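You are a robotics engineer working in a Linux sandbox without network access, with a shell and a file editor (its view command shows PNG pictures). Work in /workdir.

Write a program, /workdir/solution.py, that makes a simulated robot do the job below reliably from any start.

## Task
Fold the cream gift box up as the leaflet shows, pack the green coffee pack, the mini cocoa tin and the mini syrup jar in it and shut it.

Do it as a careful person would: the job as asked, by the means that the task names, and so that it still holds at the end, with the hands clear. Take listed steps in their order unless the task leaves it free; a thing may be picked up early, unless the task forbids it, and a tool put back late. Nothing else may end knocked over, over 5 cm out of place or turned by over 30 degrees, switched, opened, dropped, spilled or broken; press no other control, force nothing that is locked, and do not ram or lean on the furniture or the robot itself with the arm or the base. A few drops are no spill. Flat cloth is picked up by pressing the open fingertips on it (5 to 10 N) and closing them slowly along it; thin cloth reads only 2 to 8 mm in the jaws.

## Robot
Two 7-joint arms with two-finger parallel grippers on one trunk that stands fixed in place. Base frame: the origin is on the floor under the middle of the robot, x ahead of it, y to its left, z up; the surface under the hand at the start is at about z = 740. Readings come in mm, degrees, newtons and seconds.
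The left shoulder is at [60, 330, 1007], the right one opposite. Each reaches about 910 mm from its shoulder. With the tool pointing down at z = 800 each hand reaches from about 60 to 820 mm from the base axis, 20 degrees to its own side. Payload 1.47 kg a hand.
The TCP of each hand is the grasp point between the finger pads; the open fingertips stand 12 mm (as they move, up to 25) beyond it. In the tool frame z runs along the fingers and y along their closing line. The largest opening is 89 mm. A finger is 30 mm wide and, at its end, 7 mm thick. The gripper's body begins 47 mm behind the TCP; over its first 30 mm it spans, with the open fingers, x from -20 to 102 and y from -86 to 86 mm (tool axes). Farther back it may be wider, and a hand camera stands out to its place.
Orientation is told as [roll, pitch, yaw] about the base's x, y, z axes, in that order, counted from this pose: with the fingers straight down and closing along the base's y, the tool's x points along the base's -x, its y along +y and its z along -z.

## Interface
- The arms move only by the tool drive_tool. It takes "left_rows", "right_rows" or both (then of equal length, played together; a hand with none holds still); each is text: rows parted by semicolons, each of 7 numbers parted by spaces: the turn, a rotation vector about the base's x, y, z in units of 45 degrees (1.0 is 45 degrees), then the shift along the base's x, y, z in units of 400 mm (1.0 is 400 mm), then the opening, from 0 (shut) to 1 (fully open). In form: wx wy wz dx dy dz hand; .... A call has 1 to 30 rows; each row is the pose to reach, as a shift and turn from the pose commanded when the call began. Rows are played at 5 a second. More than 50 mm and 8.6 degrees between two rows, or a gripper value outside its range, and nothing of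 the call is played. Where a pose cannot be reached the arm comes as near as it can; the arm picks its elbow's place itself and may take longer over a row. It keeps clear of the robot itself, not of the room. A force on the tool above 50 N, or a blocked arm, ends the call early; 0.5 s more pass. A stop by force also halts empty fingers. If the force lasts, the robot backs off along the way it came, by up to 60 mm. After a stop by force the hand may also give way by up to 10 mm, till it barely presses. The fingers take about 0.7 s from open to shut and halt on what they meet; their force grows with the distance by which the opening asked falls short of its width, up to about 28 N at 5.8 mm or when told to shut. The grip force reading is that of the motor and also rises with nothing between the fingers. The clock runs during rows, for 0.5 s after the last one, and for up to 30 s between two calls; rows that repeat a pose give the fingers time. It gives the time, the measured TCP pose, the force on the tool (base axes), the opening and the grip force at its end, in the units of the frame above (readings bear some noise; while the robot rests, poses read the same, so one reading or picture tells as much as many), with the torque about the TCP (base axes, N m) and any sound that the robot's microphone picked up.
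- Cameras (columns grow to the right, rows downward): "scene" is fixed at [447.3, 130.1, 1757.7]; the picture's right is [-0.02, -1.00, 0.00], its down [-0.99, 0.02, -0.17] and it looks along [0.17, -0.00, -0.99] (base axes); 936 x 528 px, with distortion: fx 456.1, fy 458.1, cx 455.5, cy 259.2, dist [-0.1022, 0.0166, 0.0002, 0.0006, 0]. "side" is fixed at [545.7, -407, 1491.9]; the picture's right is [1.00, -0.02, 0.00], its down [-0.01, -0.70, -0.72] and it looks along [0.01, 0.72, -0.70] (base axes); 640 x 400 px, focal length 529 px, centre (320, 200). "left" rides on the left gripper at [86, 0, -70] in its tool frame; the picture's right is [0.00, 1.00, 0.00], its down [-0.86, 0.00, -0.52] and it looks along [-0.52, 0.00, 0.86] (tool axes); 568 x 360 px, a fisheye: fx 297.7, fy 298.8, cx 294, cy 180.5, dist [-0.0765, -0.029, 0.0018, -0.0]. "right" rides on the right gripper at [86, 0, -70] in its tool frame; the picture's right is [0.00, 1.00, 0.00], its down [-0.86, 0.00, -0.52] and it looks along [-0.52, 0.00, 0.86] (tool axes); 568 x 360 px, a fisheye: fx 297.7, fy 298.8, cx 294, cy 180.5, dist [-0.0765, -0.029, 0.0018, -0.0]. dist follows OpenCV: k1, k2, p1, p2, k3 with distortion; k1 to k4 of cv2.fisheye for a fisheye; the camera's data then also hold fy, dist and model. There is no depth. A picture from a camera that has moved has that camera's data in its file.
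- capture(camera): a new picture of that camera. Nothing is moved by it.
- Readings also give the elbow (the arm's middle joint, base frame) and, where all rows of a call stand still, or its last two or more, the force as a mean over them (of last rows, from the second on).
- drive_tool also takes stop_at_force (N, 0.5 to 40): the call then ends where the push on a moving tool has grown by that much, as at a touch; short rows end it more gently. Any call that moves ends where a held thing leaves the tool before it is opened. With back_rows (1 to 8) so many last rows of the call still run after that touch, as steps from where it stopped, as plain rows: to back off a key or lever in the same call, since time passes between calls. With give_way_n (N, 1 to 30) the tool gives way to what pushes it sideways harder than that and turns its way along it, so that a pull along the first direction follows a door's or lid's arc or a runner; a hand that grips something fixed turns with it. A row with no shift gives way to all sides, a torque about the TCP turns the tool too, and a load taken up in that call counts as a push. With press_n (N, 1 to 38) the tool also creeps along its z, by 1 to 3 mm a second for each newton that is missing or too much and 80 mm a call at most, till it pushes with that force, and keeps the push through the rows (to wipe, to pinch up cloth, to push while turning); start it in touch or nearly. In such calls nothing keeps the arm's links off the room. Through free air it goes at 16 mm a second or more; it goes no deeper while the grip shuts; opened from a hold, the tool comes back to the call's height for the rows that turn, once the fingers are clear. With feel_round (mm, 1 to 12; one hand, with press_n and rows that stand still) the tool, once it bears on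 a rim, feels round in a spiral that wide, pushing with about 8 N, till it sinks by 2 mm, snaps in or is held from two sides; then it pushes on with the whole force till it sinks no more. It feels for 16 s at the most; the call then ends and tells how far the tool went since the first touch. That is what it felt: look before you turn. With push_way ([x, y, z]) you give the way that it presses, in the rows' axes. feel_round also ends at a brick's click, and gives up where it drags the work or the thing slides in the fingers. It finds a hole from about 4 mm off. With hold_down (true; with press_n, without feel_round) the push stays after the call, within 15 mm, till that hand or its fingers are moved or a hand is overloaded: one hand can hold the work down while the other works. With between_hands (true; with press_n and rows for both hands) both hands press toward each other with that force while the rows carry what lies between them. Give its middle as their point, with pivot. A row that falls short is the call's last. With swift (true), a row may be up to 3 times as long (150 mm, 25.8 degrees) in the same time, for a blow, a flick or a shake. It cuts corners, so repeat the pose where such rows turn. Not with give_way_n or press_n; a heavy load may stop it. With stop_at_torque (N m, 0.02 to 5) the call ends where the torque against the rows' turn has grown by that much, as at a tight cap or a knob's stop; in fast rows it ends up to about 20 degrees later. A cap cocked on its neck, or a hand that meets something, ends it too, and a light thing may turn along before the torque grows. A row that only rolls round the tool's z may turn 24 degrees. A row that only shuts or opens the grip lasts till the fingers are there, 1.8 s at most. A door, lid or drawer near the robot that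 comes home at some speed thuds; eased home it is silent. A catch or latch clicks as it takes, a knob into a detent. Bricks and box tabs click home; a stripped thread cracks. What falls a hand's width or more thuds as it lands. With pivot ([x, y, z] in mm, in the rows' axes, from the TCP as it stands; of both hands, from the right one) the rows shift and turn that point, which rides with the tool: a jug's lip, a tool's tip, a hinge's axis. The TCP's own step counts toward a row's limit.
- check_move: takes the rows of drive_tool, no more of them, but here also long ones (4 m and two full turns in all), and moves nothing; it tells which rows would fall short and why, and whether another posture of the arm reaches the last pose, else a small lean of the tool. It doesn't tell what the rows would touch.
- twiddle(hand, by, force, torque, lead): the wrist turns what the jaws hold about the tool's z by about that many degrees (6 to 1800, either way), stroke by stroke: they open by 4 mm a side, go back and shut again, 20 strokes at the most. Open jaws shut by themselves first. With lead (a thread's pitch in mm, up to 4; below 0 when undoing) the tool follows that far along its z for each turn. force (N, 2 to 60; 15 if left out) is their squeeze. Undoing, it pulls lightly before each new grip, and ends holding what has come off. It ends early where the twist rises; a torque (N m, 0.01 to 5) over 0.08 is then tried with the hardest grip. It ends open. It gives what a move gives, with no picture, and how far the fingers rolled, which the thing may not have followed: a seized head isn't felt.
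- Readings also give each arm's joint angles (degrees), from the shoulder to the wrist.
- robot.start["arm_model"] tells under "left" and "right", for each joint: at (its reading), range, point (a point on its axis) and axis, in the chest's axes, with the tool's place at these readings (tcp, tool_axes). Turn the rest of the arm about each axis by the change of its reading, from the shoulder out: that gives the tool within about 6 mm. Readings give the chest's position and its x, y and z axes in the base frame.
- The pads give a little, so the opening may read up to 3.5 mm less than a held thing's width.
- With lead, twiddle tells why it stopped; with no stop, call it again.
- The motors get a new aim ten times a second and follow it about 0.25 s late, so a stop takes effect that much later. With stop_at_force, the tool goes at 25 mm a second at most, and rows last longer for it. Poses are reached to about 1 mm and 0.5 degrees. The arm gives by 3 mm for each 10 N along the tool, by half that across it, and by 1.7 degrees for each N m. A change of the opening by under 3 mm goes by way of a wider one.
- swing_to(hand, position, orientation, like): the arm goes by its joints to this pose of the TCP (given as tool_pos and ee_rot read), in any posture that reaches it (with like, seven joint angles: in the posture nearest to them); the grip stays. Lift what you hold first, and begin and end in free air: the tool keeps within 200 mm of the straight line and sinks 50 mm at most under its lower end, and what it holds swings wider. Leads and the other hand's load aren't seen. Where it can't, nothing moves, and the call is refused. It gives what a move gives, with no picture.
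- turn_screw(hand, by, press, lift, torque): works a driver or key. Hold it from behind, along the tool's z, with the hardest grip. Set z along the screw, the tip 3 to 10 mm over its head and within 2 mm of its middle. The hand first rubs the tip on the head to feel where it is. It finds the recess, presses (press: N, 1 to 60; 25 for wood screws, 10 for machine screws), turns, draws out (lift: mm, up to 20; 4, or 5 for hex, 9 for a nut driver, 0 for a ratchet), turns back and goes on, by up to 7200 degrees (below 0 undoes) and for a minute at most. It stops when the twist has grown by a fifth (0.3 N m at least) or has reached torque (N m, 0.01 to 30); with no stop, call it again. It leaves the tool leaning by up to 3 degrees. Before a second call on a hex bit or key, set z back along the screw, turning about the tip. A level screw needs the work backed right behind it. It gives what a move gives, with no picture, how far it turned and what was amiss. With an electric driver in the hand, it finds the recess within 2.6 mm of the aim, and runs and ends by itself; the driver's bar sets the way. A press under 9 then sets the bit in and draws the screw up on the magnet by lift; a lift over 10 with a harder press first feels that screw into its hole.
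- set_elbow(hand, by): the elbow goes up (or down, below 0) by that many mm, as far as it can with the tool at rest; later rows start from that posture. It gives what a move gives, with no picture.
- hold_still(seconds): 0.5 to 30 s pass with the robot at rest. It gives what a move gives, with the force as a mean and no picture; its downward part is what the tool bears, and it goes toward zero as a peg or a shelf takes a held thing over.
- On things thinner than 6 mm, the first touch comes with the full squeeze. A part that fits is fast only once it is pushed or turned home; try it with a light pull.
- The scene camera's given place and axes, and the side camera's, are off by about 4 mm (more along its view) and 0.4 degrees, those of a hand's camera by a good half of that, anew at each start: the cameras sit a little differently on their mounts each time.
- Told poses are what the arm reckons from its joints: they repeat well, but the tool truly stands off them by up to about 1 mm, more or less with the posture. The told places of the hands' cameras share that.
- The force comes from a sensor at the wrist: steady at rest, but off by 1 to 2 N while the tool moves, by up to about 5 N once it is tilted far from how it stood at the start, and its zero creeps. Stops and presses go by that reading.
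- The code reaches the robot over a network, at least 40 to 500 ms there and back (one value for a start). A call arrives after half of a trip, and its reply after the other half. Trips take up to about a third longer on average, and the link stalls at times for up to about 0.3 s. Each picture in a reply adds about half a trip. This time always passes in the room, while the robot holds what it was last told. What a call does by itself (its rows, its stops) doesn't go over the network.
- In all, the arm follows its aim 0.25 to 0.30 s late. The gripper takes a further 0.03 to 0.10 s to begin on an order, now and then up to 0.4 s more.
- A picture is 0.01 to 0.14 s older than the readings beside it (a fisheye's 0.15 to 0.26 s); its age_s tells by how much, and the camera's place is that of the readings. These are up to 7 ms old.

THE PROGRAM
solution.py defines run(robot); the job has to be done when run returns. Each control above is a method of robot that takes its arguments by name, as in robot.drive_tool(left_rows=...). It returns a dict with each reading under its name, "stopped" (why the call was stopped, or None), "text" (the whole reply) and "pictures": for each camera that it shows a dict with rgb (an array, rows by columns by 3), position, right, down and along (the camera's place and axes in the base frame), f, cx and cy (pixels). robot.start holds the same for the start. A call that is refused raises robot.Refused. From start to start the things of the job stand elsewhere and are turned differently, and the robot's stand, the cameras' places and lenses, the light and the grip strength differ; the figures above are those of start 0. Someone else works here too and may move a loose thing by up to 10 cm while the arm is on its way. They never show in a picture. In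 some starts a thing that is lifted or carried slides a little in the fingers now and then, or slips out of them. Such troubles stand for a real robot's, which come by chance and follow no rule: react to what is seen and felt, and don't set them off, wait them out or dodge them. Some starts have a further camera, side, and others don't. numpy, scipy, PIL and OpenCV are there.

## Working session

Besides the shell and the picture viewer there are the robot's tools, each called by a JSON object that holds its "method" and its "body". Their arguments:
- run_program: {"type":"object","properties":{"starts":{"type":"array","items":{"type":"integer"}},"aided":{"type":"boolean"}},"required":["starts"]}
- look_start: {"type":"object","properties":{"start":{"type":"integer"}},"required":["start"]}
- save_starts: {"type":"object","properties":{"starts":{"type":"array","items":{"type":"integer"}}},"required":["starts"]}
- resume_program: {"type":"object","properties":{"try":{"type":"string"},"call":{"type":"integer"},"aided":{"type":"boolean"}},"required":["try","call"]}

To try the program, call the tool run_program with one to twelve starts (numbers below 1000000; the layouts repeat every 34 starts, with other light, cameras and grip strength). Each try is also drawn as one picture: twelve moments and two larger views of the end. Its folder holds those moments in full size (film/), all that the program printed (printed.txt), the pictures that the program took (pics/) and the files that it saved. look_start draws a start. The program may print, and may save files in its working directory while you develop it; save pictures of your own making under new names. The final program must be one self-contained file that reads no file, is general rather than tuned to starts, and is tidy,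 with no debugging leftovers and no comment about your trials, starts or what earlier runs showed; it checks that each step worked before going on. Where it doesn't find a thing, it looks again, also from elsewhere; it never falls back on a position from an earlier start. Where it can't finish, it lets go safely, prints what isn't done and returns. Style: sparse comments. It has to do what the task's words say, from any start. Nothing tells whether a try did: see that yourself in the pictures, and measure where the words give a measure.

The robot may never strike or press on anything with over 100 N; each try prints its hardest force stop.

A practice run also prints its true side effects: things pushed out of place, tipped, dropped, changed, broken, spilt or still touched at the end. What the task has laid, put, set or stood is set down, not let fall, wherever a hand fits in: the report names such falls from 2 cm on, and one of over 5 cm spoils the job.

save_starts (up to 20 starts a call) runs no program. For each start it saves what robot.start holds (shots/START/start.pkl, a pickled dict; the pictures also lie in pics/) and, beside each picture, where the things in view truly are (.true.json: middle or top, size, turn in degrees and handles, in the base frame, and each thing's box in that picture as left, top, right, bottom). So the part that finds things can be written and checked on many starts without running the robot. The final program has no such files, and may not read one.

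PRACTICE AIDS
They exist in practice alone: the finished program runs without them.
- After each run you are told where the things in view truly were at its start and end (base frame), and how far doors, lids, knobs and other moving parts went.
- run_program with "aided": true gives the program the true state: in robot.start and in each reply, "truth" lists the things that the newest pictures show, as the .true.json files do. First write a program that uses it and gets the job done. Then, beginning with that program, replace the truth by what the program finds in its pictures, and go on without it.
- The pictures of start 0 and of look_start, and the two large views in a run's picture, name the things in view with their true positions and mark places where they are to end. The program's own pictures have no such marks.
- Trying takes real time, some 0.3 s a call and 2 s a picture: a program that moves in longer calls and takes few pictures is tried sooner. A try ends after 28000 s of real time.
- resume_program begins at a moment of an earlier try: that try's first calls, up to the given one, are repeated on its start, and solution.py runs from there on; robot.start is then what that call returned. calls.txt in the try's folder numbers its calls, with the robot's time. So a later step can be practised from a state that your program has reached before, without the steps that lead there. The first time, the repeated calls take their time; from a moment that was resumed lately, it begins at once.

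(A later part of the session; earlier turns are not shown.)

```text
truly, at the end (base frame, mm): cream gift box middle [472.0, 19.0, 741.0], turned -89.0 degrees; green coffee pack middle [479.0, -29.0, 759.0], turned 90.0 degrees; cream gift box inside top [476.0, 20.0, 743.0], turned -89.0 degrees; mini cocoa tin middle [496.0, 28.0, 761.0], turned -38.0 degrees; mini syrup jar middle [459.0, 66.0, 763.0], turned -47.0 degrees; cream gift box left wall top middle [471.0, 110.0, 793.0], turned to 84.2 degrees (shut 90.0, open 0.0); cream gift box left front ear middle [439.0, 109.0, 768.0], turned to 89.4 degrees (shut 90.0, open 0.0); cream gift box left outer wall middle [471.0, 113.0, 767.0], turned to 89.4 degrees (shut 90.0, open 0.0); cream gift box left lid wing middle [471.0, 102.0, 773.0], turned to 88.7 degrees (shut 90.0, open 0.0); cream gift box left inner wall middle [471.0, 106.0, 768.0], turned to 95.0 degrees (shut 90.0, open 0.0); cream gift box left back ear middle [500.0, 110.0, 765.0], turned to 89.4 degrees (shut 90.0, open 0.0); cream gift box front wall middle [417.0, 19.0, 767.0], turned to 82.9 degrees (shut 90.0, open 0.0); cream gift box lid middle [472.0, 19.0, 791.0], turned to 90.1 degrees (shut 90.0, open 0.0); cream gift box tuck flap middle [423.0, 19.0, 768.0], turned to 89.0 degrees (shut 90.0, open 0.0); cream gift box right wall top middle [473.0, -71.0, 793.0], turned to 85.5 degrees (shut 90.0, open 0.0); cream gift box right front ear middle [441.0, -71.0, 768.0], turned to 89.4 degrees (shut 90.0, open 0.0)
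truly, parts that move: cream gift box front wall turns from 90 (shut) to 0 (open) degrees: 0 at the start, 0 to 91.9 on the way, 82.9 at the end; cream gift box right front ear turns from 90 (shut) to 0 (open) degrees: -0 at the start, -0 to 148.6 on the way, 89.4 at the end; cream gift box right outer wall turns from 90 (shut) to 0 (open) degrees: -0 at the start, -0 to 90.5 on the way, 89.4 at the end; cream gift box left front ear turns from 90 (shut) to 0 (open) degrees: -0 at the start, -0 to 152.7 on the way, 89.4 at the end; cream gift box right wall top turns from 90 (shut) to 0 (open) degrees: -0 at the start, -0 to 89.2 on the way, 85.5 at the end; cream gift box right inner wall turns from 90 (shut) to 0 (open) degrees: 0 at the start, 0 to 107.5 on the way, 93.7 at the end; cream gift box left outer wall turns from 90 (shut) to 0 (open) degrees: -0 at the start, -0 to 90.5 on the way, 89.4 at the end; cream gift box back wall turns from 90 (shut) to 0 (open) degrees: -0 at the start, -0 to 139.7 on the way, 91.5 at the end
Trouble in the step "raise the front wall": a move was stopped: stopped in row 11 (left hand): the force on the tool passed its limit at 50 N (the readings are from after the stop); the commanded pose is now the measured one
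While letting go: a move was stopped: the left hand fell short
Trouble in the step "pack the coffee pack": the coffee pack is not in the fingers: they read 0.0 mm
The box is folded, packed and shut.

start 203: the program ran to its end; ended at 721 s after 401 calls; force stops 0; side effects: none; picture: runs/081_start203/film.png
truly, at the start (base frame, mm): cream gift box middle [498.0, 187.0, 741.0], turned -111.0 degrees; green coffee pack middle [671.0, 327.0, 756.0], turned 98.0 degrees; cream gift box inside top [502.0, 185.0, 743.0], turned -111.0 degrees; mini cocoa tin middle [624.0, 494.0, 758.0], turned 157.0 degrees; mini syrup jar middle [764.0, 429.0, 760.0], turned -93.0 degrees; cream gift box left front ear middle [469.0, 319.0, 741.0], turned to -0.0 degrees (shut 90.0, open 0.0); cream gift box front wall middle [427.0, 215.0, 741.0], turned to 0.0 degrees (shut 90.0, open 0.0); cream gift box left wall top middle [552.0, 324.0, 741.0], turned to -0.0 degrees (shut 90.0, open 0.0); cream gift box left outer wall middle [542.0, 297.0, 741.0], turned to -0.0 degrees (shut 90.0, open 0.0); cream gift box left inner wall middle [563.0, 350.0, 741.0], turned to 0.0 degrees (shut 90.0, open 0.0); cream gift box right inner wall middle [434.0, 23.0, 741.0], turned to 0.0 degrees (shut 90.0, open 0.0); cream gift box right wall top middle [444.0, 49.0, 741.0], turned to -0.0 degrees (shut 90.0, open 0.0); cream gift box right front ear middle [387.0, 110.0, 741.0], turned to -0.0 degrees (shut 90.0, open 0.0); cream gift box right outer wall middle [455.0, 76.0, 741.0], turned to -0.0 degrees (shut 90.0, open 0.0); cream gift box right back ear middle [528.0, 54.0, 741.0], turned to 0.0 degrees (shut 90.0, open 0.0); cream gift box left back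 ear middle [610.0, 263.0, 741.0], turned to 0.0 degrees (shut 90.0, open 0.0)
truly, at the end (base frame, mm): cream gift box middle [463.0, 11.0, 741.0], turned -90.0 degrees; green coffee pack middle [469.0, -37.0, 759.0], turned 90.0 degrees; cream gift box inside top [467.0, 11.0, 743.0], turned -90.0 degrees; mini cocoa tin middle [487.0, 18.0, 761.0], turned 67.0 degrees; mini syrup jar middle [449.0, 54.0, 763.0], turned -123.0 degrees; cream gift box left wall top middle [463.0, 102.0, 792.0], turned to 90.7 degrees (shut 90.0, open 0.0); cream gift box left front ear middle [431.0, 101.0, 768.0], turned to 89.4 degrees (shut 90.0, open 0.0); cream gift box left outer wall middle [463.0, 105.0, 767.0], turned to 89.4 degrees (shut 90.0, open 0.0); cream gift box left lid wing middle [463.0, 94.0, 774.0], turned to 89.7 degrees (shut 90.0, open 0.0); cream gift box left inner wall middle [463.0, 98.0, 768.0], turned to 88.5 degrees (shut 90.0, open 0.0); cream gift box left back ear middle [492.0, 102.0, 765.0], turned to 89.4 degrees (shut 90.0, open 0.0); cream gift box lid middle [464.0, 11.0, 792.0], turned to 89.2 degrees (shut 90.0, open 0.0); cream gift box tuck flap middle [414.0, 11.0, 769.0], turned to 89.8 degrees (shut 90.0, open 0.0); cream gift box front wall middle [409.0, 11.0, 767.0], turned to 84.1 degrees (shut 90.0, open 0.0); cream gift box right wall top middle [464.0, -79.0, 792.0], turned to 92.4 degrees (shut 90.0, open 0.0); cream gift box right front ear middle [432.0, -79.0, 768.0], turned to 89.4 degrees (shut 90.0, open 0.0)
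truly, parts that move: cream gift box left front ear turns from 90 (shut) to 0 (open) degrees: -0 at the start, -0 to 155 on the way, 89.4 at the end; cream gift box front wall turns from 90 (shut) to 0 (open) degrees: 0 at the start, 0 to 91.6 on the way, 84.1 at the end; cream gift box left wall top turns from 90 (shut) to 0 (open) degrees: -0 at the start, -0 to 94.5 on the way, 90.7 at the end; cream gift box left outer wall turns from 90 (shut) to 0 (open) degrees: -0 at the start, -0 to 90.5 on the way, 89.4 at the end; cream gift box left inner wall turns from 90 (shut) to 0 (open) degrees: 0 at the start, 0 to 103.6 on the way, 88.5 at the end; cream gift box right inner wall turns from 90 (shut) to 0 (open) degrees: 0 at the start, 0 to 109.6 on the way, 86.8 at the end; cream gift box right wall top turns from 90 (shut) to 0 (open) degrees: -0 at the start, -0 to 94.6 on the way, 92.4 at the end; cream gift box right front ear turns from 90 (shut) to 0 (open) degrees: -0 at the start, -0 to 148.2 on the way, 89.4 at the end
The box is folded, packed and shut.

start 204: the program ran to its end; ended at 632 s after 394 calls; force stops 0; side effects: none; picture: runs/081_start204/film.png
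truly, at the start (base frame, mm): cream gift box middle [500.0, 100.0, 741.0], turned -89.0 degrees; green coffee pack middle [675.0, 407.0, 756.0], turned -120.0 degrees; cream gift box inside top [504.0, 100.0, 743.0], turned -89.0 degrees; mini cocoa tin middle [722.0, 264.0, 758.0], turned 23.0 degrees; mini syrup jar middle [490.0, 388.0, 760.0], turned 74.0 degrees; cream gift box right front ear middle [428.0, -14.0, 741.0], turned to -0.0 degrees (shut 90.0, open 0.0); cream gift box right outer wall middle [503.0, -19.0, 741.0], turned to -0.0 degrees (shut 90.0, open 0.0); cream gift box front wall middle [424.0, 98.0, 741.0], turned to 0.0 degrees (shut 90.0, open 0.0); cream gift box right wall top middle [504.0, -48.0, 741.0], turned to -0.0 degrees (shut 90.0, open 0.0); cream gift box right inner wall middle [505.0, -76.0, 741.0], turned to 0.0 degrees (shut 90.0, open 0.0); cream gift box right back ear middle [579.0, -11.0, 741.0], turned to 0.0 degrees (shut 90.0, open 0.0); cream gift box back wall middle [578.0, 102.0, 741.0], turned to -0.0 degrees (shut 90.0, open 0.0); cream gift box left front ear middle [422.0, 210.0, 741.0], turned to -0.0 degrees (shut 90.0, open 0.0); cream gift box right lid wing middle [656.0, 3.0, 741.0], turned to 0.0 degrees (shut 90.0, open 0.0); cream gift box left outer wall middle [497.0, 219.0, 741.0], turned to -0.0 degrees (shut 90.0, open 0.0); cream gift box lid middle [653.0, 104.0, 741.0], turned to -0.0 degrees (shut 90.0, open 0.0)
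truly, at the end (base frame, mm): cream gift box middle [462.0, -41.0, 741.0], turned -89.0 degrees; green coffee pack middle [467.0, -90.0, 759.0], turned 90.0 degrees; cream gift box inside top [466.0, -41.0, 743.0], turned -89.0 degrees; mini cocoa tin middle [485.0, -29.0, 761.0], turned -11.0 degrees; mini syrup jar middle [447.0, 4.0, 763.0], turned 14.0 degrees; cream gift box left wall top middle [461.0, 49.0, 792.0], turned to 90.7 degrees (shut 90.0, open 0.0); cream gift box right wall top middle [463.0, -131.0, 792.0], turned to 92.0 degrees (shut 90.0, open 0.0); cream gift box left front ear middle [429.0, 49.0, 768.0], turned to 89.4 degrees (shut 90.0, open 0.0); cream gift box right front ear middle [431.0, -131.0, 768.0], turned to 89.4 degrees (shut 90.0, open 0.0); cream gift box left outer wall middle [461.0, 53.0, 767.0], turned to 89.4 degrees (shut 90.0, open 0.0); cream gift box right outer wall middle [463.0, -135.0, 767.0], turned to 89.4 degrees (shut 90.0, open 0.0); cream gift box left lid wing middle [461.0, 41.0, 774.0], turned to 88.8 degrees (shut 90.0, open 0.0); cream gift box right lid wing middle [462.0, -123.0, 774.0], turned to 89.4 degrees (shut 90.0, open 0.0); cream gift box left inner wall middle [461.0, 45.0, 768.0], turned to 88.5 degrees (shut 90.0, open 0.0); cream gift box right inner wall middle [463.0, -127.0, 768.0], turned to 87.2 degrees (shut 90.0, open 0.0); cream gift box left back ear middle [490.0, 49.0, 765.0], turned to 89.4 degrees (shut 90.0, open 0.0)
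truly, parts that move: cream gift box right front ear turns from 90 (shut) to 0 (open) degrees: -0 at the start, -0 to 151 on the way, 89.4 at the end; cream gift box right outer wall turns from 90 (shut) to 0 (open) degrees: -0 at the start, -0 to 90.5 on the way, 89.4 at the end; cream gift box front wall turns from 90 (shut) to 0 (open) degrees: 0 at the start, 0 to 91.4 on the way, 84 at the end; cream gift box right wall top turns from 90 (shut) to 0 (open) degrees: -0 at the start, -0 to 94.3 on the way, 92 at the end; cream gift box right inner wall turns from 90 (shut) to 0 (open) degrees: 0 at the start, 0 to 108.7 on the way, 87.2 at the end; cream gift box right back ear turns from 90 (shut) to 0 (open) degrees: 0 at the start, -0.8 to 149.9 on the way, 89.4 at the end; cream gift box back wall turns from 90 (shut) to 0 (open) degrees: -0 at the start, -0 to 139.7 on the way, 91.5 at the end; cream gift box left front ear turns from 90 (shut) to 0 (open) degrees: -0 at the start, -0 to 152.4 on the way, 89.4 at the end
The box is folded, packed and shut.

start 205: the program ran to its end; ended at 713 s after 458 calls; force stops 1, the hardest at 50 N; side effects: none; picture: runs/081_start205/film.png
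truly, at the start (base frame, mm): cream gift box middle [570.0, 143.0, 741.0], turned -116.0 degrees; green coffee pack middle [759.0, 431.0, 756.0], turned 97.0 degrees; cream gift box inside top [574.0, 141.0, 743.0], turned -116.0 degrees; mini cocoa tin middle [601.0, 444.0, 758.0], turned -62.0 degrees; mini syrup jar middle [676.0, 416.0, 760.0], turned 114.0 degrees; cream gift box right front ear middle [454.0, 74.0, 741.0], turned to -0.0 degrees (shut 90.0, open 0.0); cream gift box right inner wall middle [494.0, -16.0, 741.0], turned to 0.0 degrees (shut 90.0, open 0.0); cream gift box right wall top middle [506.0, 10.0, 741.0], turned to -0.0 degrees (shut 90.0, open 0.0); cream gift box right outer wall middle [519.0, 36.0, 741.0], turned to -0.0 degrees (shut 90.0, open 0.0); cream gift box front wall middle [501.0, 176.0, 741.0], turned to 0.0 degrees (shut 90.0, open 0.0); cream gift box left front ear middle [550.0, 277.0, 741.0], turned to -0.0 degrees (shut 90.0, open 0.0); cream gift box right back ear middle [590.0, 9.0, 741.0], turned to 0.0 degrees (shut 90.0, open 0.0); cream gift box back wall middle [640.0, 110.0, 741.0], turned to -0.0 degrees (shut 90.0, open 0.0); cream gift box left inner wall middle [646.0, 302.0, 741.0], turned to 0.0 degrees (shut 90.0, open 0.0); cream gift box left wall top middle [634.0, 276.0, 741.0], turned to -0.0 degrees (shut 90.0, open 0.0); cream gift box left outer wall middle [622.0, 250.0, 741.0], turned to -0.0 degrees (shut 90.0, open 0.0)
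truly, at the end (base frame, mm): cream gift box middle [475.0, 15.0, 741.0], turned -90.0 degrees; green coffee pack middle [479.0, -32.0, 759.0], turned 91.0 degrees; cream gift box inside top [479.0, 15.0, 743.0], turned -90.0 degrees; mini cocoa tin middle [500.0, 25.0, 761.0], turned -90.0 degrees; mini syrup jar middle [462.0, 60.0, 763.0], turned 86.0 degrees; cream gift box left wall top middle [475.0, 106.0, 793.0], turned to 90.0 degrees (shut 90.0, open 0.0); cream gift box left front ear middle [443.0, 105.0, 768.0], turned to 89.4 degrees (shut 90.0, open 0.0); cream gift box left outer wall middle [475.0, 109.0, 767.0], turned to 89.4 degrees (shut 90.0, open 0.0); cream gift box left lid wing middle [474.0, 98.0, 773.0], turned to 89.1 degrees (shut 90.0, open 0.0); cream gift box left inner wall middle [475.0, 102.0, 768.0], turned to 89.2 degrees (shut 90.0, open 0.0); cream gift box left back ear middle [503.0, 106.0, 765.0], turned to 89.4 degrees (shut 90.0, open 0.0); cream gift box tuck flap middle [426.0, 15.0, 769.0], turned to 89.7 degrees (shut 90.0, open 0.0); cream gift box front wall middle [421.0, 15.0, 767.0], turned to 84.1 degrees (shut 90.0, open 0.0); cream gift box lid middle [476.0, 15.0, 792.0], turned to 89.4 degrees (shut 90.0, open 0.0); cream gift box right wall top middle [476.0, -75.0, 792.0], turned to 92.6 degrees (shut 90.0, open 0.0); cream gift box right front ear middle [444.0, -75.0, 768.0], turned to 89.4 degrees (shut 90.0, open 0.0)
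truly, parts that move: cream gift box right front ear turns from 90 (shut) to 0 (open) degrees: -0 at the start, -0 to 151.8 on the way, 89.4 at the end; cream gift box right inner wall turns from 90 (shut) to 0 (open) degrees: 0 at the start, 0 to 106.9 on the way, 86.5 at the end; cream gift box right wall top turns from 90 (shut) to 0 (open) degrees: -0 at the start, -0 to 93.9 on the way, 92.6 at the end; cream gift box right outer wall turns from 90 (shut) to 0 (open) degrees: -0 at the start, -0 to 90.2 on the way, 89.4 at the end; cream gift box front wall turns from 90 (shut) to 0 (open) degrees: 0 at the start, 0 to 91.6 on the way, 84.1 at the end; cream gift box left front ear turns from 90 (shut) to 0 (open) degrees: -0 at the start, -0 to 150.6 on the way, 89.4 at the end; cream gift box right back ear turns from 90 (shut) to 0 (open) degrees: 0 at the start, -0.7 to 151.4 on the way, 89.4 at the end; cream gift box back wall turns from 90 (shut) to 0 (open) degrees: -0 at the start, -0 to 139.9 on the way, 91.5 at the end
Trouble in the step "raise the front wall": a move was stopped: stopped in row 11 (right hand): the force on the tool passed its limit at 50 N (the readings are from after the stop); the commanded pose is now the measured one
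While letting go: a move was stopped: the right hand fell short
The box is folded, packed and shut.

start 206: the program ran to its end; ended at 832 s after 469 calls; force stops 0; side effects: none; picture: runs/081_start206/film.png
truly, at the start (base frame, mm): cream gift box middle [682.0, 93.0, 741.0], turned 100.0 degrees; green coffee pack middle [768.0, 400.0, 756.0], turned -52.0 degrees; cream gift box inside top [678.0, 92.0, 743.0], turned 100.0 degrees; mini cocoa tin middle [674.0, 330.0, 758.0], turned 148.0 degrees; mini syrup jar middle [594.0, 329.0, 760.0], turned 14.0 degrees; cream gift box left lid wing middle [548.0, -32.0, 741.0], turned to 0.0 degrees (shut 90.0, open 0.0); cream gift box tuck flap middle [461.0, 55.0, 741.0], turned to -0.0 degrees (shut 90.0, open 0.0); cream gift box lid middle [532.0, 67.0, 741.0], turned to -0.0 degrees (shut 90.0, open 0.0); cream gift box left back ear middle [626.0, -31.0, 741.0], turned to 0.0 degrees (shut 90.0, open 0.0); cream gift box back wall middle [606.0, 80.0, 741.0], turned to -0.0 degrees (shut 90.0, open 0.0); cream gift box right lid wing middle [514.0, 166.0, 741.0], turned to 0.0 degrees (shut 90.0, open 0.0); cream gift box left outer wall middle [702.0, -25.0, 741.0], turned to -0.0 degrees (shut 90.0, open 0.0); cream gift box left wall top middle [707.0, -53.0, 741.0], turned to -0.0 degrees (shut 90.0, open 0.0); cream gift box left inner wall middle [711.0, -81.0, 741.0], turned to 0.0 degrees (shut 90.0, open 0.0); cream gift box right back ear middle [589.0, 191.0, 741.0], turned to 0.0 degrees (shut 90.0, open 0.0); cream gift box right inner wall middle [653.0, 266.0, 741.0], turned to 0.0 degrees (shut 90.0, open 0.0)
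truly, at the end (base frame, mm): cream gift box middle [471.0, -35.0, 741.0], turned -87.0 degrees; green coffee pack middle [477.0, -81.0, 759.0], turned -86.0 degrees; cream gift box inside top [475.0, -35.0, 743.0], turned -87.0 degrees; mini cocoa tin middle [493.0, -21.0, 761.0], turned 119.0 degrees; mini syrup jar middle [455.0, 11.0, 763.0], turned -15.0 degrees; cream gift box left wall top middle [467.0, 55.0, 793.0], turned to 90.3 degrees (shut 90.0, open 0.0); cream gift box left front ear middle [435.0, 54.0, 768.0], turned to 89.4 degrees (shut 90.0, open 0.0); cream gift box right wall top middle [475.0, -125.0, 792.0], turned to 92.3 degrees (shut 90.0, open 0.0); cream gift box left outer wall middle [467.0, 59.0, 767.0], turned to 89.4 degrees (shut 90.0, open 0.0); cream gift box right front ear middle [443.0, -126.0, 768.0], turned to 89.4 degrees (shut 90.0, open 0.0); cream gift box left lid wing middle [467.0, 47.0, 774.0], turned to 89.5 degrees (shut 90.0, open 0.0); cream gift box left inner wall middle [467.0, 52.0, 768.0], turned to 88.9 degrees (shut 90.0, open 0.0); cream gift box right outer wall middle [475.0, -128.0, 767.0], turned to 89.4 degrees (shut 90.0, open 0.0); cream gift box left back ear middle [496.0, 57.0, 765.0], turned to 89.4 degrees (shut 90.0, open 0.0); cream gift box right lid wing middle [474.0, -117.0, 774.0], turned to 89.8 degrees (shut 90.0, open 0.0); cream gift box right inner wall middle [475.0, -121.0, 768.0], turned to 86.8 degrees (shut 90.0, open 0.0)
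truly, parts that move: cream gift box left lid wing turns from 90 (shut) to 0 (open) degrees: 0 at the start, 0 to 172 on the way, 89.5 at the end; cream gift box tuck flap turns from 90 (shut) to 0 (open) degrees: -0 at the start, -3.6 to 107.8 on the way, 89.8 at the end; cream gift box lid turns from 90 (shut) to 0 (open) degrees: -0 at the start, -0.1 to 89.3 on the way, 89.2 at the end; cream gift box left back ear turns from 90 (shut) to 0 (open) degrees: 0 at the start, -5 to 150.8 on the way, 89.4 at the end; cream gift box back wall turns from 90 (shut) to 0 (open) degrees: -0 at the start, -0.1 to 139.6 on the way, 91.5 at the end; cream gift box right lid wing turns from 90 (shut) to 0 (open) degrees: 0 at the start, -1.3 to 172 on the way, 89.8 at the end; cream gift box left outer wall turns from 90 (shut) to 0 (open) degrees: -0 at the start, -0.1 to 90.5 on the way, 89.4 at the end; cream gift box left wall top turns from 90 (shut) to 0 (open) degrees: -0 at the start, -0 to 97.4 on the way, 90.3 at the end
Trouble in the step "shut the lid": the lid did not stay shut
Trouble in the step "shut the lid": cannot access local variable 'h' where it is not associated with a value
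Trouble in the step "shut the lid": cannot access local variable 'h' where it is not associated with a value
Trouble in the step "shut the lid": cannot access local variable 'h' where it is not associated with a value
Not done: shut the lid

start 207: the program ran to its end; ended at 773 s after 394 calls; force stops 0; side effects: none; picture: runs/081_start207/film.png
truly, at the start (base frame, mm): cream gift box middle [607.0, 103.0, 741.0], turned -160.0 degrees; green coffee pack middle [677.0, 304.0, 756.0], turned 112.0 degrees; cream gift box inside top [608.0, 99.0, 743.0], turned -160.0 degrees; mini cocoa tin middle [769.0, 353.0, 758.0], turned 75.0 degrees; mini syrup jar middle [502.0, 467.0, 760.0], turned -133.0 degrees; cream gift box right back ear middle [527.0, -6.0, 741.0], turned to 0.0 degrees (shut 90.0, open 0.0); cream gift box right lid wing middle [564.0, -75.0, 741.0], turned to 0.0 degrees (shut 90.0, open 0.0); cream gift box right wall top middle [468.0, 54.0, 741.0], turned to -0.0 degrees (shut 90.0, open 0.0); cream gift box right outer wall middle [495.0, 63.0, 741.0], turned to -0.0 degrees (shut 90.0, open 0.0); cream gift box right inner wall middle [441.0, 44.0, 741.0], turned to -0.0 degrees (shut 90.0, open 0.0); cream gift box back wall middle [633.0, 31.0, 741.0], turned to -0.0 degrees (shut 90.0, open 0.0); cream gift box lid middle [658.0, -40.0, 741.0], turned to -0.0 degrees (shut 90.0, open 0.0); cream gift box tuck flap middle [682.0, -108.0, 741.0], turned to 0.0 degrees (shut 90.0, open 0.0); cream gift box right front ear middle [476.0, 137.0, 741.0], turned to -0.0 degrees (shut 90.0, open 0.0); cream gift box front wall middle [581.0, 176.0, 741.0], turned to 0.0 degrees (shut 90.0, open 0.0); cream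 gift box left lid wing middle [753.0, -8.0, 741.0], turned to 0.0 degrees (shut 90.0, open 0.0)
truly, at the end (base frame, mm): cream gift box middle [481.0, 9.0, 741.0], turned -91.0 degrees; green coffee pack middle [482.0, -38.0, 759.0], turned 89.0 degrees; cream gift box inside top [485.0, 9.0, 743.0], turned -91.0 degrees; mini cocoa tin middle [503.0, 17.0, 761.0], turned 42.0 degrees; mini syrup jar middle [468.0, 52.0, 763.0], turned 167.0 degrees; cream gift box left wall top middle [482.0, 99.0, 792.0], turned to 90.8 degrees (shut 90.0, open 0.0); cream gift box left front ear middle [451.0, 99.0, 768.0], turned to 89.4 degrees (shut 90.0, open 0.0); cream gift box left outer wall middle [482.0, 102.0, 767.0], turned to 89.4 degrees (shut 90.0, open 0.0); cream gift box left lid wing middle [482.0, 90.0, 774.0], turned to 90.7 degrees (shut 90.0, open 0.0); cream gift box left inner wall middle [482.0, 95.0, 768.0], turned to 88.4 degrees (shut 90.0, open 0.0); cream gift box left back ear middle [511.0, 98.0, 765.0], turned to 89.4 degrees (shut 90.0, open 0.0); cream gift box tuck flap middle [432.0, 9.0, 770.0], turned to 90.2 degrees (shut 90.0, open 0.0); cream gift box front wall middle [427.0, 9.0, 767.0], turned to 84.2 degrees (shut 90.0, open 0.0); cream gift box lid middle [481.0, 9.0, 792.0], turned to 88.7 degrees (shut 90.0, open 0.0); cream gift box right wall top middle [480.0, -82.0, 792.0], turned to 92.9 degrees (shut 90.0, open 0.0); cream gift box right front ear middle [448.0, -81.0, 768.0], turned to 89.4 degrees (shut 90.0, open 0.0)
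truly, parts that move: cream gift box right back ear turns from 90 (shut) to 0 (open) degrees: 0 at the start, -0.6 to 147.5 on the way, 89.4 at the end; cream gift box right lid wing turns from 90 (shut) to 0 (open) degrees: 0 at the start, -1.3 to 172 on the way, 90.5 at the end; cream gift box right wall top turns from 90 (shut) to 0 (open) degrees: -0 at the start, -0 to 95 on the way, 92.9 at the end; cream gift box right outer wall turns from 90 (shut) to 0 (open) degrees: -0 at the start, -0 to 90.5 on the way, 89.4 at the end; cream gift box right inner wall turns from 90 (shut) to 0 (open) degrees: -0 at the start, -0 to 105.8 on the way, 86.3 at the end; cream gift box back wall turns from 90 (shut) to 0 (open) degrees: -0 at the start, -0.1 to 140.2 on the way, 91.5 at the end; cream gift box lid turns from 90 (shut) to 0 (open) degrees: -0 at the start, -0.2 to 88.7 on the way, 88.7 at the end; cream gift box tuck flap turns from 90 (shut) to 0 (open) degrees: 0 at the start, -4.2 to 110.3 on the way, 90.2 at the end
The box is folded, packed and shut.

start 208: the program ran to its end; ended at 713 s after 398 calls; force stops 0; side effects: none; picture: runs/081_start208/film.png
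truly, at the start (base frame, mm): cream gift box middle [466.0, 243.0, 741.0], turned -81.0 degrees; green coffee pack middle [565.0, 427.0, 756.0], turned 144.0 degrees; cream gift box inside top [470.0, 244.0, 743.0], turned -81.0 degrees; mini cocoa tin middle [595.0, 542.0, 758.0], turned 55.0 degrees; mini syrup jar middle [480.0, 497.0, 760.0], turned -165.0 degrees; cream gift box right inner wall middle [494.0, 69.0, 741.0], turned to 0.0 degrees (shut 90.0, open 0.0); cream gift box right wall top middle [490.0, 97.0, 741.0], turned to -0.0 degrees (shut 90.0, open 0.0); cream gift box right outer wall middle [485.0, 126.0, 741.0], turned to -0.0 degrees (shut 90.0, open 0.0); cream gift box right front ear middle [409.0, 120.0, 741.0], turned to -0.0 degrees (shut 90.0, open 0.0); cream gift box right back ear middle [559.0, 144.0, 741.0], turned to 0.0 degrees (shut 90.0, open 0.0); cream gift box left front ear middle [374.0, 342.0, 741.0], turned to -0.0 degrees (shut 90.0, open 0.0); cream gift box front wall middle [390.0, 231.0, 741.0], turned to 0.0 degrees (shut 90.0, open 0.0); cream gift box left inner wall middle [438.0, 417.0, 741.0], turned to 0.0 degrees (shut 90.0, open 0.0); cream gift box left wall top middle [443.0, 389.0, 741.0], turned to -0.0 degrees (shut 90.0, open 0.0); cream gift box right lid wing middle [633.0, 168.0, 741.0], turned to 0.0 degrees (shut 90.0, open 0.0); cream gift box left outer wall middle [447.0, 361.0, 741.0], turned to -0.0 degrees (shut 90.0, open 0.0)
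truly, at the end (base frame, mm): cream gift box middle [477.0, 51.0, 741.0], turned -91.0 degrees; green coffee pack middle [478.0, 3.0, 759.0], turned 89.0 degrees; cream gift box inside top [481.0, 51.0, 743.0], turned -91.0 degrees; mini cocoa tin middle [499.0, 58.0, 761.0], turned -35.0 degrees; mini syrup jar middle [462.0, 95.0, 763.0], turned 164.0 degrees; cream gift box left wall top middle [478.0, 142.0, 793.0], turned to 90.2 degrees (shut 90.0, open 0.0); cream gift box left front ear middle [446.0, 142.0, 768.0], turned to 89.4 degrees (shut 90.0, open 0.0); cream gift box left outer wall middle [478.0, 145.0, 767.0], turned to 89.4 degrees (shut 90.0, open 0.0); cream gift box left lid wing middle [477.0, 133.0, 774.0], turned to 89.8 degrees (shut 90.0, open 0.0); cream gift box left inner wall middle [478.0, 138.0, 768.0], turned to 89.0 degrees (shut 90.0, open 0.0); cream gift box left back ear middle [506.0, 141.0, 765.0], turned to 89.4 degrees (shut 90.0, open 0.0); cream gift box tuck flap middle [427.0, 52.0, 769.0], turned to 89.9 degrees (shut 90.0, open 0.0); cream gift box front wall middle [423.0, 52.0, 767.0], turned to 84.0 degrees (shut 90.0, open 0.0); cream gift box lid middle [477.0, 51.0, 792.0], turned to 89.1 degrees (shut 90.0, open 0.0); cream gift box back wall middle [527.0, 51.0, 767.0], turned to 91.5 degrees (shut 90.0, open 0.0); cream gift box right wall top middle [475.0, -39.0, 792.0], turned to 92.2 degrees (shut 90.0, open 0.0)
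truly, parts that move: cream gift box right inner wall turns from 90 (shut) to 0 (open) degrees: 0 at the start, 0 to 108.4 on the way, 87 at the end; cream gift box right wall top turns from 90 (shut) to 0 (open) degrees: -0 at the start, -0 to 94.7 on the way, 92.2 at the end; cream gift box right outer wall turns from 90 (shut) to 0 (open) degrees: -0 at the start, -0 to 90.5 on the way, 89.4 at the end; cream gift box right front ear turns from 90 (shut) to 0 (open) degrees: -0 at the start, -0 to 151.3 on the way, 89.4 at the end; cream gift box right back ear turns from 90 (shut) to 0 (open) degrees: 0 at the start, -0.7 to 149.7 on the way, 89.4 at the end; cream gift box left front ear turns from 90 (shut) to 0 (open) degrees: -0 at the start, -0 to 152.4 on the way, 89.4 at the end; cream gift box front wall turns from 90 (shut) to 0 (open) degrees: 0 at the start, 0 to 91.7 on the way, 84 at the end; cream gift box left inner wall turns from 90 (shut) to 0 (open) degrees: 0 at the start, 0 to 104.2 on the way, 89 at the end
The box is folded, packed and shut.

start 209: the program ran to its end; ended at 597 s after 388 calls; force stops 0; side effects: none; picture: runs/081_start209/film.png
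truly, at the start (base frame, mm): cream gift box middle [494.0, -12.0, 741.0], turned -148.0 degrees; green coffee pack middle [422.0, 346.0, 756.0], turned -147.0 degrees; cream gift box inside top [496.0, -16.0, 743.0], turned -148.0 degrees; mini cocoa tin middle [347.0, 435.0, 758.0], turned 59.0 degrees; mini syrup jar middle [350.0, 246.0, 760.0], turned -25.0 degrees; cream gift box front wall middle [453.0, 52.0, 741.0], turned to 0.0 degrees (shut 90.0, open 0.0); cream gift box right front ear middle [359.0, -8.0, 741.0], turned to -0.0 degrees (shut 90.0, open 0.0); cream gift box left front ear middle [549.0, 111.0, 741.0], turned to -0.0 degrees (shut 90.0, open 0.0); cream gift box right outer wall middle [394.0, -76.0, 741.0], turned to -0.0 degrees (shut 90.0, open 0.0); cream gift box back wall middle [535.0, -78.0, 741.0], turned to -0.0 degrees (shut 90.0, open 0.0); cream gift box left outer wall middle [595.0, 51.0, 741.0], turned to -0.0 degrees (shut 90.0, open 0.0); cream gift box right wall top middle [369.0, -91.0, 741.0], turned to -0.0 degrees (shut 90.0, open 0.0); cream gift box left wall top middle [619.0, 66.0, 741.0], turned to -0.0 degrees (shut 90.0, open 0.0); cream gift box right back ear middle [440.0, -136.0, 741.0], turned to 0.0 degrees (shut 90.0, open 0.0); cream gift box left back ear middle [629.0, -17.0, 741.0], turned to 0.0 degrees (shut 90.0, open 0.0); cream gift box right inner wall middle [345.0, -106.0, 741.0], turned to -0.0 degrees (shut 90.0, open 0.0)
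truly, at the end (base frame, mm): cream gift box middle [464.0, -36.0, 741.0], turned -91.0 degrees; green coffee pack middle [466.0, -85.0, 759.0], turned 89.0 degrees; cream gift box inside top [468.0, -36.0, 743.0], turned -91.0 degrees; mini cocoa tin middle [486.0, -27.0, 761.0], turned -1.0 degrees; mini syrup jar middle [450.0, 9.0, 763.0], turned -54.0 degrees; cream gift box left wall top middle [466.0, 55.0, 793.0], turned to 85.0 degrees (shut 90.0, open 0.0); cream gift box left front ear middle [434.0, 55.0, 768.0], turned to 89.4 degrees (shut 90.0, open 0.0); cream gift box right wall top middle [461.0, -126.0, 793.0], turned to 86.7 degrees (shut 90.0, open 0.0); cream gift box left outer wall middle [466.0, 58.0, 767.0], turned to 89.4 degrees (shut 90.0, open 0.0); cream gift box right front ear middle [429.0, -125.0, 768.0], turned to 89.4 degrees (shut 90.0, open 0.0); cream gift box left lid wing middle [465.0, 47.0, 773.0], turned to 88.7 degrees (shut 90.0, open 0.0); cream gift box left inner wall middle [466.0, 51.0, 768.0], turned to 94.1 degrees (shut 90.0, open 0.0); cream gift box right outer wall middle [461.0, -129.0, 767.0], turned to 89.4 degrees (shut 90.0, open 0.0); cream gift box right lid wing middle [461.0, -118.0, 773.0], turned to 88.7 degrees (shut 90.0, open 0.0); cream gift box right inner wall middle [461.0, -122.0, 768.0], turned to 92.5 degrees (shut 90.0, open 0.0); cream gift box left back ear middle [495.0, 54.0, 765.0], turned to 89.4 degrees (shut 90.0, open 0.0)
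truly, parts that move: cream gift box front wall turns from 90 (shut) to 0 (open) degrees: 0 at the start, 0 to 91.7 on the way, 83.1 at the end; cream gift box right front ear turns from 90 (shut) to 0 (open) degrees: -0 at the start, -0 to 150.4 on the way, 89.4 at the end; cream gift box left front ear turns from 90 (shut) to 0 (open) degrees: -0 at the start, -0 to 154.4 on the way, 89.4 at the end; cream gift box right outer wall turns from 90 (shut) to 0 (open) degrees: -0 at the start, -0 to 90.3 on the way, 89.4 at the end; cream gift box back wall turns from 90 (shut) to 0 (open) degrees: -0 at the start, -0 to 139.8 on the way, 91.5 at the end; cream gift box left outer wall turns from 90 (shut) to 0 (open) degrees: -0 at the start, -0 to 90.5 on the way, 89.4 at the end; cream gift box right wall top turns from 90 (shut) to 0 (open) degrees: -0 at the start, -0 to 90 on the way, 86.7 at the end; cream gift box left wall top turns from 90 (shut) to 0 (open) degrees: -0 at the start, -0 to 90 on the way, 85 at the end
The box is folded, packed and shut.

start 210: the program ran to its end; ended at 737 s after 413 calls; force stops 0; side effects: none; picture: runs/081_start210/film.png
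truly, at the start (base frame, mm): cream gift box middle [467.0, 122.0, 741.0], turned 93.0 degrees; green coffee pack middle [413.0, 376.0, 756.0], turned -87.0 degrees; cream gift box inside top [463.0, 121.0, 743.0], turned 93.0 degrees; mini cocoa tin middle [433.0, 497.0, 758.0], turned 89.0 degrees; mini syrup jar middle [545.0, 472.0, 760.0], turned 110.0 degrees; cream gift box left outer wall middle [474.0, 3.0, 741.0], turned to -0.0 degrees (shut 90.0, open 0.0); cream gift box left back ear middle [398.0, 5.0, 741.0], turned to 0.0 degrees (shut 90.0, open 0.0); cream gift box left wall top middle [475.0, -26.0, 741.0], turned to -0.0 degrees (shut 90.0, open 0.0); cream gift box back wall middle [390.0, 117.0, 741.0], turned to -0.0 degrees (shut 90.0, open 0.0); cream gift box left front ear middle [549.0, 14.0, 741.0], turned to -0.0 degrees (shut 90.0, open 0.0); cream gift box front wall middle [544.0, 126.0, 741.0], turned to 0.0 degrees (shut 90.0, open 0.0); cream gift box left inner wall middle [477.0, -54.0, 741.0], turned to 0.0 degrees (shut 90.0, open 0.0); cream gift box right lid wing middle [308.0, 213.0, 741.0], turned to 0.0 degrees (shut 90.0, open 0.0); cream gift box left lid wing middle [320.0, 13.0, 741.0], turned to 0.0 degrees (shut 90.0, open 0.0); cream gift box right back ear middle [385.0, 229.0, 741.0], turned to 0.0 degrees (shut 90.0, open 0.0); cream gift box lid middle [315.0, 113.0, 741.0], turned to -0.0 degrees (shut 90.0, open 0.0)
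truly, at the end (base frame, mm): cream gift box middle [408.0, 18.0, 741.0], turned -89.0 degrees; green coffee pack middle [411.0, -30.0, 759.0], turned -90.0 degrees; cream gift box inside top [412.0, 18.0, 743.0], turned -89.0 degrees; mini cocoa tin middle [430.0, 27.0, 761.0], turned -1.0 degrees; mini syrup jar middle [392.0, 62.0, 763.0], turned 52.0 degrees; cream gift box left wall top middle [407.0, 108.0, 792.0], turned to 90.7 degrees (shut 90.0, open 0.0); cream gift box left front ear middle [375.0, 108.0, 768.0], turned to 89.4 degrees (shut 90.0, open 0.0); cream gift box left outer wall middle [407.0, 112.0, 767.0], turned to 89.4 degrees (shut 90.0, open 0.0); cream gift box left lid wing middle [407.0, 100.0, 773.0], turned to 89.5 degrees (shut 90.0, open 0.0); cream gift box left inner wall middle [407.0, 105.0, 768.0], turned to 88.5 degrees (shut 90.0, open 0.0); cream gift box left back ear middle [435.0, 109.0, 765.0], turned to 89.4 degrees (shut 90.0, open 0.0); cream gift box lid middle [408.0, 18.0, 792.0], turned to 89.6 degrees (shut 90.0, open 0.0); cream gift box tuck flap middle [359.0, 17.0, 768.0], turned to 89.5 degrees (shut 90.0, open 0.0); cream gift box front wall middle [354.0, 17.0, 767.0], turned to 84.1 degrees (shut 90.0, open 0.0); cream gift box right wall top middle [410.0, -72.0, 792.0], turned to 92.4 degrees (shut 90.0, open 0.0); cream gift box back wall middle [459.0, 19.0, 767.0], turned to 91.5 degrees (shut 90.0, open 0.0)
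truly, parts that move: cream gift box left outer wall turns from 90 (shut) to 0 (open) degrees: -0 at the start, -0 to 90.5 on the way, 89.4 at the end; cream gift box left back ear turns from 90 (shut) to 0 (open) degrees: 0 at the start, -5.9 to 149.4 on the way, 89.4 at the end; cream gift box left wall top turns from 90 (shut) to 0 (open) degrees: -0 at the start, -0 to 95.8 on the way, 90.7 at the end; cream gift box back wall turns from 90 (shut) to 0 (open) degrees: -0 at the start, -0 to 140.3 on the way, 91.5 at the end; cream gift box left front ear turns from 90 (shut) to 0 (open) degrees: -0 at the start, -0 to 155.8 on the way, 89.4 at the end; cream gift box front wall turns from 90 (shut) to 0 (open) degrees: 0 at the start, 0 to 91.7 on the way, 84.1 at the end; cream gift box left inner wall turns from 90 (shut) to 0 (open) degrees: 0 at the start, 0 to 109.2 on the way, 88.5 at the end; cream gift box right lid wing turns from 90 (shut) to 0 (open) degrees: 0 at the start, -1.3 to 172 on the way, 89.9 at the end
The box is folded, packed and shut.

start 211: the program ran to its end; ended at 689 s after 378 calls; force stops 0; side effects: none; picture: runs/081_start211/film.png
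truly, at the start (base frame, mm): cream gift box middle [573.0, 47.0, 741.0], turned -52.0 degrees; green coffee pack middle [767.0, 472.0, 756.0], turned 118.0 degrees; cream gift box inside top [576.0, 49.0, 743.0], turned -52.0 degrees; mini cocoa tin middle [585.0, 355.0, 758.0], turned 16.0 degrees; mini syrup jar middle [544.0, 501.0, 760.0], turned 52.0 degrees; cream gift box front wall middle [512.0, -1.0, 741.0], turned to 0.0 degrees (shut 90.0, open 0.0); cream gift box left front ear middle [444.0, 88.0, 741.0], turned to -0.0 degrees (shut 90.0, open 0.0); cream gift box right front ear middle [583.0, -88.0, 741.0], turned to -0.0 degrees (shut 90.0, open 0.0); cream gift box left outer wall middle [499.0, 140.0, 741.0], turned to -0.0 degrees (shut 90.0, open 0.0); cream gift box left inner wall middle [464.0, 184.0, 741.0], turned to -0.0 degrees (shut 90.0, open 0.0); cream gift box left wall top middle [481.0, 162.0, 741.0], turned to -0.0 degrees (shut 90.0, open 0.0); cream gift box right outer wall middle [646.0, -47.0, 741.0], turned to -0.0 degrees (shut 90.0, open 0.0); cream gift box back wall middle [633.0, 94.0, 741.0], turned to -0.0 degrees (shut 90.0, open 0.0); cream gift box right wall top middle [664.0, -69.0, 741.0], turned to 0.0 degrees (shut 90.0, open 0.0); cream gift box left back ear middle [562.0, 181.0, 741.0], turned to 0.0 degrees (shut 90.0, open 0.0); cream gift box right inner wall middle [682.0, -91.0, 741.0], turned to 0.0 degrees (shut 90.0, open 0.0)
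truly, at the end (base frame, mm): cream gift box middle [478.0, 14.0, 741.0], turned -88.0 degrees; green coffee pack middle [485.0, -36.0, 759.0], turned 91.0 degrees; cream gift box inside top [482.0, 14.0, 743.0], turned -88.0 degrees; mini cocoa tin middle [502.0, 21.0, 761.0], turned -7.0 degrees; mini syrup jar middle [463.0, 55.0, 763.0], turned -33.0 degrees; cream gift box left wall top middle [475.0, 104.0, 792.0], turned to 90.8 degrees (shut 90.0, open 0.0); cream gift box left front ear middle [443.0, 103.0, 768.0], turned to 89.4 degrees (shut 90.0, open 0.0); cream gift box left outer wall middle [475.0, 107.0, 767.0], turned to 89.4 degrees (shut 90.0, open 0.0); cream gift box left lid wing middle [475.0, 96.0, 774.0], turned to 89.8 degrees (shut 90.0, open 0.0); cream gift box left inner wall middle [475.0, 100.0, 768.0], turned to 88.4 degrees (shut 90.0, open 0.0); cream gift box left back ear middle [504.0, 105.0, 765.0], turned to 89.4 degrees (shut 90.0, open 0.0); cream gift box tuck flap middle [428.0, 12.0, 770.0], turned to 90.0 degrees (shut 90.0, open 0.0); cream gift box lid middle [478.0, 14.0, 792.0], turned to 89.0 degrees (shut 90.0, open 0.0); cream gift box front wall middle [424.0, 12.0, 767.0], turned to 84.1 degrees (shut 90.0, open 0.0); cream gift box right wall top middle [480.0, -76.0, 792.0], turned to 92.3 degrees (shut 90.0, open 0.0); cream gift box right front ear middle [448.0, -77.0, 768.0], turned to 89.4 degrees (shut 90.0, open 0.0)
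truly, parts that move: cream gift box front wall turns from 90 (shut) to 0 (open) degrees: 0 at the start, 0 to 91.2 on the way, 84.1 at the end; cream gift box left front ear turns from 90 (shut) to 0 (open) degrees: -0 at the start, -0 to 152.1 on the way, 89.4 at the end; cream gift box right front ear turns from 90 (shut) to 0 (open) degrees: -0 at the start, -0 to 151.4 on the way, 89.4 at the end; cream gift box left outer wall turns from 90 (shut) to 0 (open) degrees: -0 at the start, -0 to 90.5 on the way, 89.4 at the end; cream gift box left inner wall turns from 90 (shut) to 0 (open) degrees: -0 at the start, -0 to 105.5 on the way, 88.4 at the end; cream gift box left wall top turns from 90 (shut) to 0 (open) degrees: -0 at the start, -0 to 97.9 on the way, 90.8 at the end; cream gift box right outer wall turns from 90 (shut) to 0 (open) degrees: -0 at the start, -0 to 90.5 on the way, 89.4 at the end; cream gift box back wall turns from 90 (shut) to 0 (open) degrees: -0 at the start, -0 to 139.7 on the way, 91.5 at the end
The box is folded, packed and shut.
```

```bash
cd /workdir; ls runs/081_start206/pics | tail -24 | grep png | tr '\n' ' '; for s in 201 202 205; do echo; echo == $s; head -75 runs/081_start$s/calls.txt | awk '{printf "%s:%s:%s ", $1,$2,substr($4,1,2)} END{print ""}'; ls runs/081_start$s/pics | grep png | head -22 | tr '\n' ' '; done; head -3 runs/081_start201/calls.txt
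```

```text
434_left.png 435_scene.png 436_left.png 460_left.png 461_scene.png 462_left.png 466_scene.png 467_left.png 481_scene.png 482_left.png 494_scene.png 495_left.png 
== 201
1:2.1:dr 2:7.7:sw 3:9.2:dr 4:9.3:ca 5:11.8:dr 6:18.6:sw 7:19.4:dr 8:19.6:ca 9:25.3:dr 10:25.5:ca 11:28.4:dr 12:33.8:sw 13:37.2:dr 14:40.8:dr 15:40.9:ca 16:41.1:ca 17:43.0:dr 18:43.9:dr 19:44.8:dr 20:45.6:dr 21:46.9:dr 22:48.0:dr 23:48.8:dr 24:49.0:ca 25:49.2:ca 26:51.0:dr 27:51.9:dr 28:52.7:dr 29:53.7:dr 30:54.6:dr 31:56.5:dr 32:57.8:dr 33:58.6:dr 34:59.5:dr 35:60.4:dr 36:61.2:dr 37:62.1:dr 38:62.9:dr 39:65.1:dr 40:66.8:dr 41:68.4:dr 42:72.0:dr 43:73.2:dr 44:77.8:sw 45:78.8:dr 46:80.5:dr 47:85.0:sw 48:86.6:dr 49:90.2:dr 50:90.4:ca 51:90.6:ca 52:92.5:dr 53:93.3:dr 54:94.2:dr 55:95.5:dr 56:96.8:dr 57:97.6:dr 58:98.5:dr 59:98.7:ca 60:98.9:ca 61:100.7:dr 62:101.6:dr 63:102.5:dr 64:103.3:dr 65:104.2:dr 66:106.0:dr 67:107.3:dr 68:108.3:dr 69:109.2:dr 70:110.0:dr 71:110.9:dr 72:111.8:dr 73:114.0:dr 74:120.7:dr 75:122.4:dr 
000_left.png 000_right.png 000_scene.png 000_side.png 005_scene.png 010_left.png 013_left.png 020_scene.png 021_left.png 030_scene.png 031_left.png 063_scene.png 064_left.png 073_scene.png 074_left.png 101_scene.png 102_left.png 103_scene.png 104_left.png 105_scene.png 106_left.png 107_scene.png 
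== 202
1:1.8:dr 2:7.5:sw 3:9.3:dr 4:9.5:ca 5:13.3:dr 6:20.0:sw 7:21.6:dr 8:21.8:ca 9:22.9:dr 10:28.8:sw 11:29.7:dr 12:29.9:ca 13:32.5:dr 14:38.0:sw 15:40.0:dr 16:42.3:dr 17:42.4:ca 18:42.6:ca 19:44.5:dr 20:45.3:dr 21:46.1:dr 22:47.0:dr 23:48.4:dr 24:49.6:dr 25:50.7:dr 26:51.5:dr 27:51.7:ca 28:51.9:ca 29:54.5:dr 30:55.4:dr 31:56.2:dr 32:57.8:dr 33:58.7:dr 34:61.3:dr 35:62.6:dr 36:63.4:dr 37:64.3:dr 38:65.1:dr 39:66.0:dr 40:66.8:dr 41:69.0:dr 42:71.8:dr 43:73.5:dr 44:75.3:dr 45:77.0:dr 46:81.6:sw 47:82.8:dr 48:84.4:dr 49:90.0:sw 50:91.0:dr 51:92.4:dr 52:97.9:sw 53:99.2:dr 54:100.2:dr 55:104.5:sw 56:105.8:dr 57:106.1:ca 58:106.3:ca 59:108.1:dr 60:109.0:dr 61:109.8:dr 62:110.8:dr 63:112.0:dr 64:113.3:dr 65:114.4:dr 66:115.4:dr 67:116.2:dr 68:116.4:ca 69:116.6:ca 70:118.4:dr 71:119.2:dr 72:120.1:dr 73:121.0:dr 74:121.8:dr 75:122.7:dr 
000_left.png 000_right.png 000_scene.png 000_side.png 005_scene.png 010_left.png 015_left.png 021_scene.png 022_left.png 032_scene.png 033_left.png 070_scene.png 071_left.png 082_scene.png 083_left.png 112_scene.png 113_left.png 114_scene.png 115_left.png 116_scene.png 117_left.png 118_scene.png 
== 205
1:2.1:dr 2:7.7:sw 3:9.1:dr 4:9.2:ca 5:12.1:dr 6:18.6:sw 7:19.4:dr 8:19.5:ca 9:25.2:dr 10:25.3:ca 11:29.3:dr 12:32.9:sw 13:34.1:dr 14:37.9:dr 15:38.0:ca 16:38.1:ca 17:39.9:dr 18:40.7:dr 19:41.5:dr 20:42.3:dr 21:43.5:dr 22:44.7:dr 23:45.9:dr 24:46.9:dr 25:47.7:dr 26:48.5:dr 27:48.6:ca 28:48.7:ca 29:50.4:dr 30:51.2:dr 31:52.0:dr 32:52.8:dr 33:53.6:dr 34:54.5:dr 35:56.2:dr 36:57.5:dr 37:58.3:dr 38:59.1:dr 39:59.9:dr 40:60.7:dr 41:62.9:dr 42:65.6:dr 43:67.2:dr 44:68.8:dr 45:70.3:dr 46:75.8:sw 47:76.8:dr 48:80.4:dr 49:81.6:dr 50:86.9:sw 51:88.7:dr 52:92.5:dr 53:92.6:ca 54:92.8:ca 55:94.5:dr 56:95.3:dr 57:96.1:dr 58:96.9:dr 59:98.2:dr 60:99.4:dr 61:100.5:dr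 62:101.6:dr 63:102.6:dr 64:103.4:dr 65:103.5:ca 66:103.6:ca 67:105.3:dr 68:106.1:dr 69:106.9:dr 70:107.7:dr 71:108.5:dr 72:110.4:dr 73:111.6:dr 74:112.4:dr 75:113.2:dr 
000_left.png 000_right.png 000_scene.png 000_side.png 005_scene.png 010_left.png 013_left.png 019_scene.png 020_left.png 032_scene.png 033_left.png 065_scene.png 066_left.png 079_scene.png 080_left.png 107_scene.png 108_left.png 109_scene.png 110_left.png 111_scene.png 112_left.png 113_scene.png 1 2.1 s drive_tool
2 7.7 s swing_to
3 9.2 s drive_tool
```

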